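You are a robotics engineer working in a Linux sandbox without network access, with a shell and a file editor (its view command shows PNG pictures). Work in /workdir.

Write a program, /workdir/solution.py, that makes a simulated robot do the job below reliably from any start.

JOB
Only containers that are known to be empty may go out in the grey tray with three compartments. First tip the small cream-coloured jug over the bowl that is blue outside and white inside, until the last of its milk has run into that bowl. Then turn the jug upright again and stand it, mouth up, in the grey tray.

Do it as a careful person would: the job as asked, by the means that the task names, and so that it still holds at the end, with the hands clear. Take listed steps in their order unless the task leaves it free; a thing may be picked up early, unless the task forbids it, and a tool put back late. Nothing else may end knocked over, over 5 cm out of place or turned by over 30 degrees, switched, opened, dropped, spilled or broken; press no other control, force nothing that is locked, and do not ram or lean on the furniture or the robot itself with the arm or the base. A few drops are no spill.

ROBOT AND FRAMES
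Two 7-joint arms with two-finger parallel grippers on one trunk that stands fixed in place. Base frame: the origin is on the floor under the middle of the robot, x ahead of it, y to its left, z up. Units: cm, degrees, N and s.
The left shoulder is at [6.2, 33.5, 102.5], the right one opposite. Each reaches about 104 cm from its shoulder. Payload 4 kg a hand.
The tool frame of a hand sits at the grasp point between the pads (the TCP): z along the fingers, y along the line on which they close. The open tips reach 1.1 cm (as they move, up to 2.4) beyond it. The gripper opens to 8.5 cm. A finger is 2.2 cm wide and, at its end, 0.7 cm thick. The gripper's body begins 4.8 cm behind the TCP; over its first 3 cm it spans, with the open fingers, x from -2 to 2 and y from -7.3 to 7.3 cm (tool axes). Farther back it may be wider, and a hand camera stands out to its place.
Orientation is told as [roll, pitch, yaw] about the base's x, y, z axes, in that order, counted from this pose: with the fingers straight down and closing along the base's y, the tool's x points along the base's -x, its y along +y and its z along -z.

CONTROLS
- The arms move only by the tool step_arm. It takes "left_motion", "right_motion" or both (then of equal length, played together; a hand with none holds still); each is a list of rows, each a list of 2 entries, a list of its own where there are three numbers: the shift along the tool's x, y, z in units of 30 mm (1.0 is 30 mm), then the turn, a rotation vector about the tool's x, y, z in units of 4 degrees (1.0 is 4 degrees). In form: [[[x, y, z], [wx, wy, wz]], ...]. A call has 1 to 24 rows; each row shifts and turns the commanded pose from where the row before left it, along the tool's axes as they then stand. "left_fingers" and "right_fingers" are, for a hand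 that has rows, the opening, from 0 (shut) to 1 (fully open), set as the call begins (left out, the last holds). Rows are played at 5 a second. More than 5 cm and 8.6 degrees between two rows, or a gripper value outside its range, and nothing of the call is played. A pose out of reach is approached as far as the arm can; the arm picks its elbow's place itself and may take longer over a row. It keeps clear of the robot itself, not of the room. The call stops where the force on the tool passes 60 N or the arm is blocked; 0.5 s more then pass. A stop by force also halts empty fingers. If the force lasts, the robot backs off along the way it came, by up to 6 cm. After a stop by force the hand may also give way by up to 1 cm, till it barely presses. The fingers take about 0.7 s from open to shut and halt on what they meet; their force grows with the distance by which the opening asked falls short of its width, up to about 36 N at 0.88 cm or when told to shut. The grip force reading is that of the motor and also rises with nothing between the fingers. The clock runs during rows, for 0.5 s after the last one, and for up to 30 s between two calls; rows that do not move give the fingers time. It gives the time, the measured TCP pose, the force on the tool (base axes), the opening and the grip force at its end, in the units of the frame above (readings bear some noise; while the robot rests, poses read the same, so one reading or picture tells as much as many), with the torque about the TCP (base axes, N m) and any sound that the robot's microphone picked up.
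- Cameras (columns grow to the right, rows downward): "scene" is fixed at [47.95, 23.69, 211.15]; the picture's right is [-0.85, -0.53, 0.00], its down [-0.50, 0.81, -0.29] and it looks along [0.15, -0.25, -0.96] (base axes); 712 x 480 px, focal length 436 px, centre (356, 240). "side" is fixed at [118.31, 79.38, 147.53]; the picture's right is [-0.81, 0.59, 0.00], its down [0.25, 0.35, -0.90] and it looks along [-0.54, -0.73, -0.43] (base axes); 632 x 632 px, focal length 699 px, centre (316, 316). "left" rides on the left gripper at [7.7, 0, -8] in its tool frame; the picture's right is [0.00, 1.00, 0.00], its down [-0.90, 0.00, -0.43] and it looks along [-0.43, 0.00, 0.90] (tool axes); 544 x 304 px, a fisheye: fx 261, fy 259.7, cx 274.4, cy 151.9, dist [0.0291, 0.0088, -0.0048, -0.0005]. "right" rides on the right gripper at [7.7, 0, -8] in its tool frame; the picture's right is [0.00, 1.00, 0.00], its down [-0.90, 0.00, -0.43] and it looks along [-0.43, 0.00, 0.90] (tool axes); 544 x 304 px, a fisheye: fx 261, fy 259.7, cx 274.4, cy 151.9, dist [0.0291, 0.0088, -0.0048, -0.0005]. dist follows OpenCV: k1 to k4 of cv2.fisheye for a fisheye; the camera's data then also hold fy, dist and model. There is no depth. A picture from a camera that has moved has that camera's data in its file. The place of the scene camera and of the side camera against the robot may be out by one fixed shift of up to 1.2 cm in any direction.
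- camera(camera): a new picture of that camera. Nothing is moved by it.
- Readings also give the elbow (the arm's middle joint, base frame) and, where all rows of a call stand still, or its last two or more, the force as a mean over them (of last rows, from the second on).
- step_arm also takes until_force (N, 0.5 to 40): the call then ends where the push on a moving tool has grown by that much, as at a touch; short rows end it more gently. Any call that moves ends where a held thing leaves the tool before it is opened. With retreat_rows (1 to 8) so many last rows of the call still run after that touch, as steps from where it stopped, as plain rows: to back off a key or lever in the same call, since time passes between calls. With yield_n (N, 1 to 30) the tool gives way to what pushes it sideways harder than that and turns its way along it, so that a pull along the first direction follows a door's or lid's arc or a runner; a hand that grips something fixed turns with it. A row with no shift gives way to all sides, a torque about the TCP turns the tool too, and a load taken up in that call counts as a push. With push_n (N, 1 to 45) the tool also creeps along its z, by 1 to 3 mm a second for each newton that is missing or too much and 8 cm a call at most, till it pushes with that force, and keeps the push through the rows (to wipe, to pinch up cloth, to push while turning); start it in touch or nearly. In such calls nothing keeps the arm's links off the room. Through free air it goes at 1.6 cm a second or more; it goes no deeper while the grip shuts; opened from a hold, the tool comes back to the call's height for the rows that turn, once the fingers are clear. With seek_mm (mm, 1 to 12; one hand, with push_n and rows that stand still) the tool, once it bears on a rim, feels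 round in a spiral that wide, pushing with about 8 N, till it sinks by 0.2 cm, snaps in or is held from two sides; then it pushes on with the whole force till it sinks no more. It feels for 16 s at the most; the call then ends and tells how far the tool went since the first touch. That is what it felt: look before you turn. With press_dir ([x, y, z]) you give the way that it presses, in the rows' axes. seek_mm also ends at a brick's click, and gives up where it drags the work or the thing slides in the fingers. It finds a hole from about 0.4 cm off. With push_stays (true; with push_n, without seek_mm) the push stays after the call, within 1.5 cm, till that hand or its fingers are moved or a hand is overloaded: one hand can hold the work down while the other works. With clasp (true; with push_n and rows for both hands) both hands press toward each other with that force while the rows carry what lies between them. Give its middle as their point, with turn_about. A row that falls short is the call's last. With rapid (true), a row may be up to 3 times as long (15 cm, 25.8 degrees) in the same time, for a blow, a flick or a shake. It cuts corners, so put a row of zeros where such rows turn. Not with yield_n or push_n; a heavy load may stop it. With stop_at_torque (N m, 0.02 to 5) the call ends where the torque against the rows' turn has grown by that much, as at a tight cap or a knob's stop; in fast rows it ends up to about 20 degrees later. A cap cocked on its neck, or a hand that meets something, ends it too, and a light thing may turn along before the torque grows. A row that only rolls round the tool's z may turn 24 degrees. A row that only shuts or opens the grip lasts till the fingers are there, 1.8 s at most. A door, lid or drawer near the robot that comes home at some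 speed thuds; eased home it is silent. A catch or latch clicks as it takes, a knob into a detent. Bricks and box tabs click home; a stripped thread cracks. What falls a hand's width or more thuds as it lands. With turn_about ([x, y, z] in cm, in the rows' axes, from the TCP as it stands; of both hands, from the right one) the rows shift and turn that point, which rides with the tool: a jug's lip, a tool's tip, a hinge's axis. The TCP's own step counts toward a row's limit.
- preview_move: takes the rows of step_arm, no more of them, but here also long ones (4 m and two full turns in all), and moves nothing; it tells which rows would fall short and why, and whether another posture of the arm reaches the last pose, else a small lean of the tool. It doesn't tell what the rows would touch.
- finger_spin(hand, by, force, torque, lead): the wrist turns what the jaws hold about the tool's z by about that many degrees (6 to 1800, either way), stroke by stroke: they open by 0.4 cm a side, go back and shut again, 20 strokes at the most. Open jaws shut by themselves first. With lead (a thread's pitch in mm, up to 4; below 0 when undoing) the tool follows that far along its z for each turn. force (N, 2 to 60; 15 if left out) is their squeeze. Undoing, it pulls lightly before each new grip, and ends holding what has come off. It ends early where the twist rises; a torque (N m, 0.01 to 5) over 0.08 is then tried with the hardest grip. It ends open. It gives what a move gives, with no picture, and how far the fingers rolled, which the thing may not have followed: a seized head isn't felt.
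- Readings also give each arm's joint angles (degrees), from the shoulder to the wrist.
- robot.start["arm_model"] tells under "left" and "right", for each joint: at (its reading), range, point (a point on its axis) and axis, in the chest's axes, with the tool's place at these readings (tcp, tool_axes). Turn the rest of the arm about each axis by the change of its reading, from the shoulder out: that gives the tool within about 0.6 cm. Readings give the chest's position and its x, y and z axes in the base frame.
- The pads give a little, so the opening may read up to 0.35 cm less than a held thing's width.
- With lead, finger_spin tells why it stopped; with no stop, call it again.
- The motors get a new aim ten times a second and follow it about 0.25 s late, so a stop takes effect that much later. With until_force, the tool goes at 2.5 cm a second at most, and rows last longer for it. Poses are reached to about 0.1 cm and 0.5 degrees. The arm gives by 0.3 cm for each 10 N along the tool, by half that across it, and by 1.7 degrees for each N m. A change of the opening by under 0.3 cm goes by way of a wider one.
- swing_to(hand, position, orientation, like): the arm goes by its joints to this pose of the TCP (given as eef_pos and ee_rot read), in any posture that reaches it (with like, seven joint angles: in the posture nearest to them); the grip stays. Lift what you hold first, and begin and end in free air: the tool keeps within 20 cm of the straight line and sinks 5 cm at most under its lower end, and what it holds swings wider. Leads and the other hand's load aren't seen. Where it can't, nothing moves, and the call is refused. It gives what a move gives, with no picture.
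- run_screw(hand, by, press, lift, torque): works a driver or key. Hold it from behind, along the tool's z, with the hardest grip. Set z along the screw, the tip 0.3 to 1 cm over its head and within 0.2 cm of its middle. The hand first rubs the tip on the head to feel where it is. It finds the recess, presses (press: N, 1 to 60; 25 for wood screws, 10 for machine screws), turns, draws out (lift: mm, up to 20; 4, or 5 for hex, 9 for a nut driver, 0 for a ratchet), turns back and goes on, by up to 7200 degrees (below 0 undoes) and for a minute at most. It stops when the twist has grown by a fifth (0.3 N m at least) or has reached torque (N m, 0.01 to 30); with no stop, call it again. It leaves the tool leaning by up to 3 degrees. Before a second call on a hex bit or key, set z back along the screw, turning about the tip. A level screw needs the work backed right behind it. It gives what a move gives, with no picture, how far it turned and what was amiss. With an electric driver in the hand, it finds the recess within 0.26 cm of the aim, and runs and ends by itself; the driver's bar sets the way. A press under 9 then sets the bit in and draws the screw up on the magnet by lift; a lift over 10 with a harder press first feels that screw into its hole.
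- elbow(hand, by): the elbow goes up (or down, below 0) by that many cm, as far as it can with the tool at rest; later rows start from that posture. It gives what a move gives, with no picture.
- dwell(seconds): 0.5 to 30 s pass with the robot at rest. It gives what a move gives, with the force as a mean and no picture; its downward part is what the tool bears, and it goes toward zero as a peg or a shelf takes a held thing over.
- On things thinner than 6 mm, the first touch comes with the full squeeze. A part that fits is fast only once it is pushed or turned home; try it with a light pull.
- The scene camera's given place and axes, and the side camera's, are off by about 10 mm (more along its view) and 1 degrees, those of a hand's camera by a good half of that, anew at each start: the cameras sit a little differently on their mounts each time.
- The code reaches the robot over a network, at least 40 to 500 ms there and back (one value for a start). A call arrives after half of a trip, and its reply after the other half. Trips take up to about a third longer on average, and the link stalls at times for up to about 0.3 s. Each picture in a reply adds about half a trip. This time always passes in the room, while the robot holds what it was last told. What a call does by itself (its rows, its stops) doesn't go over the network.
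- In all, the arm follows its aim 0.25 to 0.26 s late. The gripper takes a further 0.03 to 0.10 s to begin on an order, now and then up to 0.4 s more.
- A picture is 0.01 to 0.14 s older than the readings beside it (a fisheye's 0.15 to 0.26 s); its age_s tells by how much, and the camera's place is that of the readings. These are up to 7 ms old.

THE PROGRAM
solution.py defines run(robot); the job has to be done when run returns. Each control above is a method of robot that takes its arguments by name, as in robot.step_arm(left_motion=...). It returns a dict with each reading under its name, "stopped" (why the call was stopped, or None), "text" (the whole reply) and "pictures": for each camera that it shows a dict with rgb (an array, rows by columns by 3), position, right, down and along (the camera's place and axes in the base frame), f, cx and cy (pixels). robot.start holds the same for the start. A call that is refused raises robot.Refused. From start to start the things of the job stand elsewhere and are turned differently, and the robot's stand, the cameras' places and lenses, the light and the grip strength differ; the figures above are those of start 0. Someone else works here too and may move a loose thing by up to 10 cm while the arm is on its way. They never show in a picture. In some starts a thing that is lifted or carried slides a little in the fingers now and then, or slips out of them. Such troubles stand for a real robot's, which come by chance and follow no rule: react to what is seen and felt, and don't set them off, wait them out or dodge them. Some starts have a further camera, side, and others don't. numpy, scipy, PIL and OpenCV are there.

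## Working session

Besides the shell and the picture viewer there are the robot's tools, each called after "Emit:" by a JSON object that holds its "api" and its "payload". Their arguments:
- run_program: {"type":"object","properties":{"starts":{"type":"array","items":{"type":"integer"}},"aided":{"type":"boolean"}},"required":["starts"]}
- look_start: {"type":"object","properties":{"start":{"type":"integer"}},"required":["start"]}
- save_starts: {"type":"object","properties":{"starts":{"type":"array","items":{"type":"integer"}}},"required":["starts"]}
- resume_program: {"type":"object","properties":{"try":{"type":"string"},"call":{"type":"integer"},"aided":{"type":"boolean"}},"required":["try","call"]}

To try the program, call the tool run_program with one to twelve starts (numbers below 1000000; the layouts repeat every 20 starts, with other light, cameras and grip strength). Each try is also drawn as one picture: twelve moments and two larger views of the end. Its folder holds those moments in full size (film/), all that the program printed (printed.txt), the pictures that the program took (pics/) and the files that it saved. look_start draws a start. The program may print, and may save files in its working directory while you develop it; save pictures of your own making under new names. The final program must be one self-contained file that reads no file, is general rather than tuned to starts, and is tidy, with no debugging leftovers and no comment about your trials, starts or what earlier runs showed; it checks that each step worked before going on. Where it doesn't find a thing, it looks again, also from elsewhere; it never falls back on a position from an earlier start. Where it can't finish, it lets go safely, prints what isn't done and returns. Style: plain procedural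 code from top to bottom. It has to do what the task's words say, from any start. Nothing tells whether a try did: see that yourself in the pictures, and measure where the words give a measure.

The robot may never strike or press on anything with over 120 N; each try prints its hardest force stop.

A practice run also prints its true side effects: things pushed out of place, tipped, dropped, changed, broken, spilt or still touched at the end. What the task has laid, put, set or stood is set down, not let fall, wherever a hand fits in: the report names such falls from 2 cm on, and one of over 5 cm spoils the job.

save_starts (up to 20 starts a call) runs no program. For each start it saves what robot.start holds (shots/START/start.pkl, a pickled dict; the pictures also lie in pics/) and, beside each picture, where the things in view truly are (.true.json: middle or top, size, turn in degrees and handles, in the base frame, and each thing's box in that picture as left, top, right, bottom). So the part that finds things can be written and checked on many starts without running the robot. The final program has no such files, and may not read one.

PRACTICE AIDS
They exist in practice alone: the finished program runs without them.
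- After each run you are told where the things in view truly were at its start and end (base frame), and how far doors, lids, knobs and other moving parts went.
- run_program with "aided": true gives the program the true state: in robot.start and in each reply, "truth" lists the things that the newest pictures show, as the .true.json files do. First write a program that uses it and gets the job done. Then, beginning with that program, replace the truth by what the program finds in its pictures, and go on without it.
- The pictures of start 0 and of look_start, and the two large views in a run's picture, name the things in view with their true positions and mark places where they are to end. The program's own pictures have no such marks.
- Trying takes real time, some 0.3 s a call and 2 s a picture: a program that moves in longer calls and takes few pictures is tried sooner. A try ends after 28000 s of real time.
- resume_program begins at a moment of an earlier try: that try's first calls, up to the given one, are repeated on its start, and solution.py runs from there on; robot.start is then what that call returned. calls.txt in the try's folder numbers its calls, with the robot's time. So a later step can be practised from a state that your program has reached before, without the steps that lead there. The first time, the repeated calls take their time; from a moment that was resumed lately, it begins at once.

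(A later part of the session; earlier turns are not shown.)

```bash
cd /workdir; ls; ls dev | head -100; ls runs | tail -20; cat dev/p3_main.py
```

```text
dev
pics
runs
shots
solution.py
start0
base.py
brief.sh
build.sh
clean.py
clean_v16.py
clean_v17.py
common.py
core.py
exp2.py
exp3.py
exp4.py
exp5.py
fitshape.py
fitshape2.py
hand.py
inhand.py
lint.py
logs.py
mont.py
old_clean.py
p0_head.py
p0_neck.py
p1_see.py
p2_move.py
p2_neck.py
p3_main.py
par.py
probe.py
prof.py
scen1.py
scen2.py
scen3.py
scen4.py
scen5.py
shadow.py
shape.pkl
shape2.pkl
stub_see.py
sub.py
t_bowl.py
t_cal.py
t_col.py
t_end.py
t_fin.py
t_find.py
t_held.py
t_hue.py
t_in.py
t_jug.py
t_lay.py
t_left.py
t_mid.py
t_near.py
t_plan.py
t_plan4.py
t_plan5.py
t_pour.py
t_pre.py
t_rand.py
t_rank.py
t_rel.py
t_see.py
t_tr.py
t_tray.py
t_yaw.py
020_start309
020_start313
020_start315
020_start316
020_start317
020_start58218
020_start7431
021_start58218
022_start58218
023_start58218
024_start58218
025_start58218
026_start58218
027_start58218
028_start58218
029_start58218
030_start58218
031_start58218
032_start58218
033_start58218
# ---------------------------------------------------------------- looking

def look(robot, job, hand="right"):
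    """A view from that hand's camera, taken at rest."""
    job["reading"] = robot.dwell(seconds=0.5)
    picture = robot.camera(camera=hand)["pictures"][hand]
    return make_view(picture, tool_pose(job["reading"], hand), job["camera_shift"] if hand == "right" else np.zeros(3))


def past_hand(job, view):
    """The right camera's view without the fingers and the jug between them."""
    jug = [] if job["held"] is None else [placed(job["held"], grid[..., :3].reshape(-1, 3)) for grid in JUG["skins"]]
    return blanked(view, finger_boxes(job["reading"]["right_gripper_width"]) + jug)


def calibrate_camera(robot, job):
    """Learn where the right camera truly sits, from two looks at the fingertips over the counter that agree."""
    shifts = []
    for y in (-24.0, -14.0, -4.0, -34.0):
        swing(robot, job, (np.array([66.0, y, 122.0]), hand_axes(0.0, 30.0)))
        shift = find_camera_shift(look(robot, job))
        if shift is not None:
            alike = [earlier for earlier in shifts if np.linalg.norm(shift - earlier) < 0.3]
            if alike:
                job["camera_shift"] = (shift + alike[0]) / 2.0
                return
            shifts.append(shift)


def survey(robot, job):
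    """Find jug, bowl and tray anew, from one vantage after another. Tells whether all were found."""
    missing = list(FINDERS)
    for position, azimuth in VANTAGES:
        swing(robot, job, (np.array(position), hand_axes(azimuth, 30.0)))
        view = past_hand(job, look(robot, job))
        found = {name: FINDERS[name](view) for name in missing}
        job.update({name: pose for name, pose in found.items() if pose is not None})
        missing = [name for name in missing if found[name] is None]
        if not missing:
            return True
    print("Cannot find the " + " or the ".join(missing) + ".")
    return False


def seek_bowl(robot, job, azimuth):
    """With the jug in the hand, look for the bowl from beside its last place. Tells whether it was found."""
    for back, aside in ((18.0, 30.0), (18.0, 40.0), (26.0, 30.0)):
        position = job["bowl"][0] - back * heading(azimuth) + aside * heading(azimuth + 90.0) + 17.0 * UP
        follow(robot, job, [aloft(job, (position, upright_axes(job, azimuth)))], pace=2.5)
        seen = find_bowl(past_hand(job, look(robot, job)))
        if seen is not None:
            job["bowl"] = seen
            return True
    return False


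def align_left_camera(robot, job):
    """Note by how much the left camera misplaces the tray that the right one has just found."""
    seen = find_tray(look(robot, job, "left"), job["tray"])
    if seen is not None and gap(seen, job["tray"]) < 3.0:
        job["left_error"] = seen[0] - job["tray"][0]


def tray_stays(robot, job, in_full_view):
    """Tell whether the left camera shows the tray in its last place. Only a full view can give it a new one."""
    seen = find_tray(look(robot, job, "left"), job["tray"])
    if seen is None:
        return False
    seen = shifted(seen, -job["left_error"])
    stays = gap(seen, job["tray"]) < 1.5 and abs(wrap(2.0 * (yaw_of(seen) - yaw_of(job["tray"])))) < 6.0
    if stays or in_full_view:
        job["tray"] = seen
    return stays


def jug_stays(job, view, leeway):
    """Bring the standing jug's pose up to date. Tells whether it was seen, with no part shifted by leeway cm."""
    before, seen = job["jug"], find_jug(past_hand(job, view), job["jug"])
    if seen is None:
        return False
    job["jug"] = seen
    return np.linalg.norm(placed(seen, JUG_POINTS) - placed(before, JUG_POINTS), axis=1).max() < leeway


def still_held(robot, job, view):
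    """Bring the jug's pose in the hand up to date. If the jug is gone, open and raise the hand, and tell so."""
    if job["reading"]["right_gripper_width"] > 2.0:
        job["held"] = find_held_jug(view, job["held"]) or job["held"]
        return True
    print("The jug has slipped out of the hand.")
    job["held"] = None
    follow(robot, job, [shifted(job["aim"], 8.0 * UP)])
    set_fingers(robot, job, 1.0)
    return False


def stands_in_tray(job):
    return on_map(height_map(job, 1.0), job["jug"][0]) == COUNTER + TRAY_FLOOR


# ---------------------------------------------------------------- the steps

def overlooking(job):
    """A tool pose behind and above the jug, which shows its handle from the side as far as the arm allows."""
    straight = straight_azimuth(job, job["jug"][0])
    azimuth = straight + np.clip((yaw_of(job["jug"]) - straight) % 180.0 - 90.0, -30.0, 30.0)
    return job["jug"][0] - 13.0 * heading(azimuth) + 21.0 * UP, hand_axes(azimuth, 32.0)


def withdraw(robot, job, distance):
    """Draw the open hand back along its fingers, then up."""
    pose = backed_off(job["aim"], distance)
    follow(robot, job, [pose], pace=0.8)
    follow(robot, job, [shifted(backed_off(pose, 3.0), 10.0 * UP)])


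def close_in(robot, job, grip):
    """Bring the open fingers round the jug to the grip pose, and shut them. If that fails, the hand ends clear."""
    grip_of_jug = compose(inverse(job["jug"]), grip)
    if not (follow(robot, job, [backed_off(grip, STAND_OFF)]) and jug_stays(job, look(robot, job), 1.5)):
        withdraw(robot, job, 1.0)
        return False
    grip = compose(job["jug"], grip_of_jug)
    if follow(robot, job, [backed_off(grip, STAND_OFF), grip], pace=1.0, until_force=8.0):
        score, seen = fit(look(robot, job), JUG_TOP, job["jug"], [1, 1, 0, 0, 0, 10], 0.8)
        if score > 13.0 and gap(seen, job["jug"]) < 1.0:
            if 5.5 < set_fingers(robot, job, 0.0) < 7.8:
                return True
            set_fingers(robot, job, 1.0)
    withdraw(robot, job, STAND_OFF)
    return False


def shuffle_jug(robot, job, hold, shift, angle):
    """Take the jug by its neck and move it on the counter, so that a finger can reach through its handle."""
    if close_in(robot, job, hold):
        follow(robot, job, [turned(shifted(job["aim"], shift), angle)], pace=0.6, swivel=5.0)
        set_fingers(robot, job, 1.0)
        withdraw(robot, job, STAND_OFF)


def take_jug(robot, job):
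    """Grip the jug through its handle and lift it, or else turn it for the next attempt. Tells whether it is held."""
    swing(robot, job, overlooking(job))
    tray_stays(robot, job, in_full_view=True)
    view = look(robot, job)
    job["bowl"] = find_bowl(past_hand(job, view), job["bowl"]) or job["bowl"]
    if not jug_stays(job, view, 4.0):
        return False
    maps = height_maps(job)
    cost, grip = plan_grip(job, maps, job["jug"])
    if cost > AWKWARD:
        other_cost, *shuffle = plan_shuffle(job, maps, job["jug"])
        if other_cost < cost:
            shuffle_jug(robot, job, *shuffle)
            return False
    if cost == np.inf or not close_in(robot, job, grip):
        return False
    job["held"] = compose(inverse(job["aim"]), job["jug"])
    follow(robot, job, [aloft(job, job["aim"])], pace=1.5)
    return still_held(robot, job, look(robot, job))


def tip_back(robot, job, azimuth, tilt):
    """From this tilt, turn the jug upright over the bowl and raise it for carrying."""
    poses = plan_pour(job, azimuth, tilt, 0.0)
    follow(robot, job, poses[:-1] + [aloft(job, poses[-1])], pace=2.0, swivel=7.0)
    keep_elbow_up(robot, job)


def aim_at_bowl(robot, job):
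    """Bring the lip over the bowl, tilted so far that the bowl shows but no milk runs. Gives the azimuth, or None."""
    seen_twice = False
    for _ in range(4):
        azimuth = choose_pour(job)
        if azimuth is None:
            return None
        poses = plan_pour(job, azimuth, 0.0, DRY_TILT)
        follow(robot, job, [aloft(job, poses[0])], pace=2.5)
        arrived = follow(robot, job, poses[2:], pace=2.0, swivel=7.0)
        view = look(robot, job)
        if not still_held(robot, job, view):
            return None
        before, seen = job["bowl"], find_bowl(past_hand(job, view), job["bowl"])
        if arrived and (seen_twice if seen is None else gap(seen, before) < 2.0):
            job["bowl"] = seen or before
            return azimuth
        tip_back(robot, job, azimuth, DRY_TILT)
        if not seek_bowl(robot, job, azimuth):
            return None
        seen_twice = gap(job["bowl"], before) < 2.0
    return None


def pour(robot, job):
    """Tip the jug over the bowl till it is empty, and turn it upright again. Tells whether it was emptied."""
    azimuth = aim_at_bowl(robot, job)
    if azimuth is None:
        return False
    tilt, emptied = DRY_TILT, False
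    for _ in range(3):
        keep_elbow_up(robot, job)
        follow(robot, job, plan_pour(job, azimuth, tilt, POUR_TILT), pace=1.0, swivel=3.0)
        robot.dwell(seconds=DRAIN_SECONDS)
        view = look(robot, job)
        if not still_held(robot, job, view):
            return False
        tilt = tilt_of(compose(view["tool"], job["held"]))
        emptied = tilt >= EMPTY_TILT
        if emptied:
            break
    tip_back(robot, job, azimuth, tilt)
    return emptied


def let_go(robot, job, floor, azimuth):
    """Open the fingers and draw the one in the handle's loop out. If the jug comes along, bring it back and repeat."""
    jug, dip = compose(job["aim"], job["held"]), tilt_of(job["aim"]) - 90.0
    jug = standing_at(jug[0], floor, jug)
    set_fingers(robot, job, 1.0)
    job["held"] = None
    for _ in range(3):
        for _ in range(2):
            jug = find_released_jug(look(robot, job), jug) or jug
            centred, free = out_of_handle(jug, azimuth, dip)
            follow(robot, job, [centred], pace=0.8)
        follow(robot, job, [free], pace=0.6)
        seen = find_released_jug(look(robot, job), jug)
        if seen is not None and clear_of_handle(job["aim"], seen):
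            break
        follow(robot, job, [centred], pace=0.6)
    withdraw(robot, job, STAND_OFF)


def set_down(robot, job, spots_for):
    """Hover over one of the spots till a fresh look confirms it, lower the jug till it touches, and let go."""
    aside, looks_left = aloft(job, job["aim"]), 2
    for _ in range(8):
        stand = choose_stand(job, spots_for(job))
        if stand is None:
            return
        goal = standing_pose(job, *stand)
        hover = shifted(goal, 5.5 * UP)
        if np.linalg.norm(job["aim"][0] - hover[0]) < 4.0:
            follow(robot, job, [hover], pace=1.0)
            follow(robot, job, [shifted(goal, -UP)], pace=0.3, until_force=3.0)
            if job["aim"][0][2] < goal[0][2] + 1.0:
                let_go(robot, job, stand[0][2], stand[1])
                return
        follow(robot, job, [aloft(job, job["aim"]), aloft(job, goal)], pace=2.5)
        keep_elbow_up(robot, job)
        follow(robot, job, [hover], pace=1.5)
        if not still_held(robot, job, look(robot, job)):
            return
        if looks_left and not tray_stays(robot, job, in_full_view=False):
            follow(robot, job, [aloft(job, job["aim"]), aside], pace=2.5)
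            looks_left = 0 if tray_stays(robot, job, in_full_view=True) else looks_left - 1


def run(robot):
    start = robot.start
    job = {"reading": start, "aim": tool_pose(start), "held": None, "camera_shift": np.zeros(3),
           "left_error": np.zeros(3),
           "shoulder": np.array(start["chest position"]) + start["arm_model"]["right"]["point"][1]}
    park_left_hand(robot, job)
    calibrate_camera(robot, job)
    emptied = done = False
    for _ in range(8):
        if not survey(robot, job):
            break
        done = emptied and stands_in_tray(job)
        if done:
            break
        align_left_camera(robot, job)
        try:
            if take_jug(robot, job):
                emptied = emptied or pour(robot, job)
            if emptied and job["held"] is not None:
                set_down(robot, job, spots_in_tray)
        except robot.Refused as refusal:
            print("A call was refused:", refusal)
        if job["held"] is not None:
            set_down(robot, job, spots_on_counter)
        if job["held"] is not None:
            print("There is no safe place to put the jug down.")
            break
    if done:
        print("Done: the milk is in the bowl and the jug stands in the tray.")
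    elif emptied:
        print("Not done: the jug is emptied, but it was not seen standing in the tray.")
    else:
        print("Not done: the jug is neither emptied into the bowl nor standing in the tray.")
```

```bash
cd /workdir; cat dev/scen5.py; ls runs/033_start58218; cat runs/033_start58218/notes.txt | cut -c1-220 | tail -150
```

```text
# scenario: repeated releases, some with a wrong first pass
OUT=[]; ERR={'n':0,'d':0}
ooh=out_of_handle
def out_of_handle(jug,az,dip):
    P=ooh(jug,az,dip)
    if ERR['n']>0 and NOW['stack'][-1]=='let_go':
        ERR['n']-=1; a=shifted(backed_off(P[0],-0.4),ERR['d']*UP); return a,backed_off(a,4.2)
    return P
def st(l):
    j=l['things']['jug']; h=compose(inverse(j),l['tool']); return 'tilt %.0f tcp %s'%(tilt_of(j),np.round(h[0],1))
def run0(robot):
    s=robot.start; rng=np.random.default_rng(SEED)
    job={"reading":s,"aim":tool_pose(s),"held":None,"camera_shift":np.array(SHIFT),"shoulder":np.array(s["chest position"])+s["arm_model"]["right"]["point"][1]}
    NOW['job']=job; job['tray']=(np.array([80.,30,91]),turn(UP,-90)); job['bowl']=(np.array([70.8,-39.4,91]),np.eye(3))
    for trial in range(TRIALS):
        v=look(robot,job); job['held']=compose(inverse(v['tool']),NOW['T']['jug'])
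        if not still_held(robot,job,v): break
        spot,az,lean=choose_stand(job,spots_in_tray(job)[50:])
        if trial: lean=rng.uniform(8,15)
        goal=standing_pose(job,spot,az,lean)
        follow(robot,job,[shifted(goal,5.5*UP)],pace=1.0); follow(robot,job,[shifted(goal,-UP)],pace=0.3,until_force=3.0)
        ERR.update(n=2*(trial%3==2),d=rng.uniform(0.8,1.2)); e=ERR['n']*ERR['d']/2
        n=len(LOG); let_go(robot,job,spot[2],az); m=len(LOG); look(robot,job); j=NOW['T']['jug']; j0=LOG[n]['things']['jug']
        OUT.append('%d err %.1f looks %d open: %s | left tilt %.0f moved %s %.0f'%(trial,e,m-n,st(LOG[n]),tilt_of(j),np.round(j[0]-j0[0],1),wrap(yaw_of(j)-yaw_of(j0))))
        if tilt_of(j)>3 or j[0][2]>91.8: break
        az=yaw_of(j)+rng.uniform(96,104); g=through_handle(j,az,24.)
        follow(robot,job,[backed_off(g,7)]); follow(robot,job,[g],pace=1.0)
        g=shifted(through_handle(j,az,rng.uniform(7,14)),0.7*UP); follow(robot,job,[backed_off(g,rng.uniform(0,1.2))],pace=0.5)
        set_fingers(robot,job,0.0); follow(robot,job,[shifted(job['aim'],6*UP)],pace=1.5)
run1=run
def run(robot):
    try: run1(robot)
    finally: print('\n'.join(OUT))
calls.txt
film
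film.png
log.pkl
notes.txt
pics
printed.txt
solution.py
 27 right t=384 w=8.55 g=0 q=[ 23  84 -93  56 -30 -78 102] ez=108 fz=4.50
MOVED jug [ 1.2 -0.  -0.1] 7
    find_released_jug 38/-99/22 err [-0.18 -0.07] 1
 28 right t=390 w=8.55 g=0 q=[ 22  83 -93  61 -31 -82 101] ez=109 fz=0.50
MOVED jug [1.6 0.2 0. ] 1
MOVED tray [1.1 0.2 0. ] 2
    find_released_jug 13/-99/5 NONE
 29 right t=396 w=8.55 g=0 q=[ 24  85 -93  52 -29 -75 104] ez=107 fz=0.60
    find_released_jug 37/8/16 err [-0.15 -0.07] 2
 30 right t=400 w=8.55 g=0 q=[ 24  85 -92  49 -29 -72 104] ez=107 fz=-0.70
MOVED jug [ 1.4  0.  -0.1] -3
    find_released_jug 40/6/18 err [-0.08 -0.13] 2
 31 right t=407 w=8.55 g=0 q=[ 23  85 -93  56 -29 -78 102] ez=107 fz=0.70
MOVED jug [ 1.2 -0.2  0. ] 0
    find_released_jug 57/-9/35 err [-0.06 -0.13] 0
< let_go None
 32 right t=413 w=8.55 g=0 q=[ 24  72 -99  65 -37 -93 105] ez=116 fz=0.10
 33 right t=423 w=6.82 g=32 q=[   3   88 -100   69  -30  -43  120] ez=105 fz=-2.50
    find_held_jug 67/-99/43 err [-0.03  0.2   0.2 ] [ 0  0 -1]  tilt 0 tcp [ 0.2 -0.1  6.6]
  STOP step_arm stopped in row 22 (right hand): the force on the tool changed by as much as was asked; the commanded
  SHORT [-0.1 -0.1  0.8] 0 [ 14  85 -98  56 -38 -58 121]
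> let_go
 34 right t=434 w=8.51 g=0 q=[ 14  85 -98  56 -38 -58 121] ez=107 fz=-1.00
    find_released_jug 51/-99/34 err [-0.07 -0.07] -1
  SHORT [-0.2  0.2  0.9] 0 [ 14  86 -98  55 -39 -57 122]
 35 right t=438 w=8.51 g=0 q=[ 14  86 -98  55 -39 -57 122] ez=106 fz=7.90
    find_released_jug 48/-99/32 err [ 0.07 -0.08] 0
  SHORT [ 0.3 -0.2 -1. ] 1 [ 11  85 -96  64 -38 -61 116]
 36 right t=443 w=8.51 g=0 q=[ 11  85 -96  63 -38 -61 116] ez=107 fz=0.40
MOVED jug [1.2 0.4 0. ] -12
    find_released_jug 60/-1/39 err [ 0.21 -0.17] -1
< let_go None
 37 right t=450 w=8.51 g=0 q=[   7   72 -103   76  -48  -76  117] ez=116 fz=-0.10
 38 right t=461 w=6.84 g=31 q=[  7  88 -99  66 -23 -48 114] ez=105 fz=-3.40
    find_held_jug 59/6/41 err [0.01 0.18 0.18] [ 0  0 -1]  tilt 1 tcp [ 0.3 -1.2  7. ]
  STOP step_arm stopped in row 22 (right hand): the force on the tool changed by as much as was asked; the commanded
  SHORT [-0.1  0.1  0.8] 0 [ 12  87 -96  64 -31 -59 113]
> let_go
 39 right t=472 w=8.52 g=0 q=[ 12  87 -97  64 -31 -59 113] ez=106 fz=-0.40
    find_released_jug 62/-99/39 err [-0.09 -0.17] -1
 40 right t=476 w=8.52 g=0 q=[ 13  86 -96  58 -35 -57 117] ez=106 fz=0.60
    find_released_jug 53/-99/40 err [ 0.14 -0.16] -1
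 41 right t=481 w=8.52 g=0 q=[ 10  86 -96  68 -34 -62 113] ez=106 fz=0.20
    find_released_jug 62/-99/33 err [ 0.16 -0.12] -0
< let_go None
 42 right t=487 w=8.52 g=0 q=[   6   73 -104   80  -45  -78  115] ez=115 fz=0.00
 43 right t=498 w=6.79 g=32 q=[   1   90 -105   67  -39  -36  135] ez=103 fz=-2.40
    find_held_jug 65/10/12 err [0.02 0.18 0.25] [ 0  0 -1]  tilt 0 tcp [ 0.3 -0.9  6.8]
  STOP step_arm stopped in row 22 (right hand): the force on the tool changed by as much as was asked; the commanded
  SHORT [-0.1  0.   0.9] 0 [  12   88 -100   62  -30  -60  116]
> let_go
 44 right t=509 w=8.51 g=0 q=[  12   88 -100   62  -31  -60  117] ez=105 fz=-1.00
    find_released_jug 52/-99/35 err [-0.06 -0.16] -0
 45 right t=513 w=8.51 g=0 q=[  14   87 -100   56  -34  -57  121] ez=105 fz=-0.60
    find_released_jug 50/-99/31 err [ 0.15 -0.18] -0
 46 right t=519 w=8.51 g=0 q=[  12   86 -100   62  -35  -61  119] ez=106 fz=-0.10
MOVED jug [1.2 0.1 0. ] -9
    find_released_jug 68/-22/38 err [ 0.07 -0.17] -1
< let_go None
 47 right t=525 w=8.51 g=0 q=[   8   74 -108   74  -44  -77  120] ez=115 fz=-0.60
 48 right t=536 w=6.76 g=32 q=[   2   92 -109   63  -45  -33  146] ez=102 fz=-2.60
    find_held_jug 66/-99/45 err [-0.02  0.18  0.24] [ 1  0 -1]  tilt 0 tcp [ 0.4 -1.3  6.9]
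  STOP step_arm stopped in row 22 (right hand): the force on the tool changed by as much as was asked; the commanded
  SHORT [-0.  -0.   0.9] 0 [  13   90 -106   62  -29  -63  122]
> let_go
 49 right t=546 w=8.48 g=0 q=[  13   90 -106   62  -29  -63  122] ez=103 fz=-0.80
    find_released_jug 51/-99/31 err [-0.03 -0.17] 1
 50 right t=550 w=8.48 g=0 q=[  15   91 -106   56  -30  -58  124] ez=103 fz=0.70
    find_released_jug 49/-99/31 err [ 0.19 -0.09] 0
 51 right t=556 w=8.48 g=0 q=[  12   91 -106   64  -29  -64  121] ez=103 fz=0.50
    find_released_jug 63/-99/37 err [ 0.1  -0.13] -0
< let_go None
 52 right t=562 w=8.48 g=0 q=[   9   79 -113   78  -38  -81  122] ez=111 fz=-1.50
 53 right t=572 w=6.65 g=32 q=[   1   96 -112   65  -43  -29  149] ez=99 fz=-2.00
    find_held_jug 66/-99/20 err [-0.03  0.13  0.28] [-1  0  0]  tilt 4 tcp [ 0.5 -1.4  7.2]
  STOP step_arm stopped in row 22 (right hand): the force on the tool changed by as much as was asked; the commanded
  SHORT [0.1 0.1 0.8] 0 [  13   96 -113   66  -18  -64  119]
> let_go
 54 right t=582 w=8.53 g=0 q=[  14   96 -113   65  -18  -64  119] ez=99 fz=-0.90
    find_released_jug 68/-99/45 err [ 0.05 -0.13] -1
 55 right t=587 w=8.53 g=0 q=[  15   94 -112   59  -25  -62  126] ez=100 fz=0.20
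    find_released_jug 50/-99/41 err [ 0.17 -0.06] -0
 56 right t=594 w=8.53 g=0 q=[  12   94 -112   69  -25  -69  124] ez=100 fz=-0.10
    find_released_jug 65/-99/36 err [ 0.18 -0.2 ] -0
< let_go None
 57 right t=600 w=8.53 g=0 q=[  10   82 -119   81  -34  -87  125] ez=109 fz=-0.40
 58 right t=610 w=6.85 g=32 q=[   5   98 -120   68  -31  -44  144] ez=97 fz=-1.40
    find_held_jug 64/9/21 err [0.02 0.2  0.16] [0 0 0]  tilt 0 tcp [ 0.2 -0.4  6.8]
  STOP step_arm stopped in row 22 (right hand): the force on the tool changed by as much as was asked; the commanded
  SHORT [-0.1  0.   0.9] 0 [  17   93 -117   56  -26  -65  131]
> let_go
 59 right t=620 w=8.51 g=0 q=[  17   93 -117   56  -26  -65  131] ez=101 fz=-0.70
    find_released_jug 54/-99/38 err [ 0.06 -0.1 ] -0
 60 right t=625 w=8.51 g=0 q=[  18   92 -117   50  -27  -62  134] ez=101 fz=3.20
MOVED jug [1.  0.3 0. ] 5
    find_released_jug 46/-6/21 err [ 0.17 -0.05] -0
 61 right t=631 w=8.51 g=0 q=[  16   92 -116   57  -28  -66  132] ez=102 fz=0.10
MOVED jug [1.6 0.5 0. ] 0
    find_released_jug 22/-10/15 NONE
 62 right t=636 w=8.51 g=0 q=[  20   92 -117   45  -28  -58  135] ez=102 fz=0.50
    find_released_jug 50/10/18 err [ 0.23 -0.22] -0
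 63 right t=640 w=8.51 g=0 q=[  21   91 -116   41  -28  -55  136] ez=102 fz=0.90
MOVED jug [ 1.2  0.2 -0. ] -2
    find_released_jug 34/-99/21 err [ 0.16 -0.07] -1
 64 right t=645 w=8.51 g=0 q=[  18   92 -117   51  -27  -62  134] ez=101 fz=0.70
MOVED jug [1.  0.3 0. ] -3
    find_released_jug 64/-99/32 err [-0.05 -0.16] 0
< let_go None
 65 right t=652 w=8.51 g=0 q=[  15   81 -122   65  -34  -81  134] ez=110 fz=0.70
 66 right t=663 w=6.63 g=28 q=[  3  84 -91  51 -67 -16 153] ez=107 fz=-2.10
    find_held_jug 59/7/11 err [-0.06  0.19  0.23] [ 0  0 -1]  tilt 4 tcp [ 0.6 -1.7  7.2]
  STOP step_arm stopped in row 22 (right hand): the force on the tool changed by as much as was asked; the commanded
  SHORT [-0.3 -0.2  0.9] 0 [ 10  87 -96  68 -27 -60 105]
> let_go
 67 right t=675 w=8.50 g=0 q=[ 10  87 -96  68 -27 -60 105] ez=105 fz=-0.20
    find_released_jug 67/-99/48 err [0.25 0.03] -0
 68 right t=679 w=8.50 g=0 q=[ 12  86 -94  60 -36 -56 115] ez=106 fz=-0.20
    find_released_jug 49/-99/34 err [ 0.08 -0.11] 0
 69 right t=685 w=8.50 g=0 q=[  8  85 -94  70 -35 -62 111] ez=107 fz=0.40
    find_released_jug 61/-99/39 err [ 0.19 -0.1 ] -0
< let_go None
 70 right t=691 w=8.50 g=0 q=[   4   72 -103   82  -47  -76  113] ez=116 fz=-0.70
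 71 right t=702 w=6.73 g=29 q=[  -1   89 -103   69  -42  -34  135] ez=104 fz=-2.40
    find_held_jug 70/16/14 err [0.03 0.2  0.15] [0 0 0]  tilt 3 tcp [ 0.5 -1.1  7.1]
  STOP step_arm stopped in row 21 (right hand): the force on the tool changed by as much as was asked; the commanded
  SHORT [ 0.  -0.   0.8] 0 [  13   86 -100   58  -36  -60  118]
> let_go
 72 right t=713 w=8.54 g=0 q=[  13   86 -100   58  -36  -60  118] ez=106 fz=0.10
    find_released_jug 37/-99/35 err [ 0.28 -0.2 ] -56
 73 right t=717 w=8.54 g=0 q=[ 11  87 -98  64 -35 -61 117] ez=106 fz=-0.60
    find_released_jug 25/-99/24 NONE
 74 right t=722 w=8.54 g=0 q=[  8  86 -98  74 -34 -67 113] ez=106 fz=-0.40
    find_released_jug 34/-99/25 err [ 0.08 -0.21] -22
< let_go None
 75 right t=729 w=8.54 g=0 q=[   5   73 -107   84  -47  -82  115] ez=115 fz=0.00
 76 right t=742 w=6.60 g=31 q=[ -1  71 -56  57 -59  17 116] ez=117 fz=-2.60
    find_held_jug 65/13/39 err [0.02 0.22 0.27] [0 0 0]  tilt 8 tcp [ 0.7 -1.4  7.1]
  STOP step_arm stopped in row 22 (right hand): the force on the tool changed by as much as was asked; the commanded
  SHORT [-0.1 -0.1  0.9] 0 [ 10  89 -94  69 -19 -58 100]
> let_go
 77 right t=754 w=8.51 g=0 q=[ 10  89 -94  68 -20 -58 101] ez=104 fz=-0.80
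    find_released_jug 65/-99/38 err [0.14 0.11] -1
 78 right t=758 w=8.51 g=0 q=[ 13  84 -93  58 -38 -55 116] ez=107 fz=0.10
    find_released_jug 51/-99/33 err [ 0.22 -0.23] -0
 79 right t=764 w=8.51 g=0 q=[ 10  83 -93  65 -38 -60 114] ez=108 fz=-1.10
MOVED jug [ 0.6 -1.   0.2] -25
    find_released_jug 65/-99/39 err [0.13 0.67] -0
< let_go None
 80 right t=771 w=8.51 g=0 q=[   6   70 -102   77  -49  -74  116] ez=118 fz=-0.20
MOVED jug [-3.5 -5.2  0.9] -40
```

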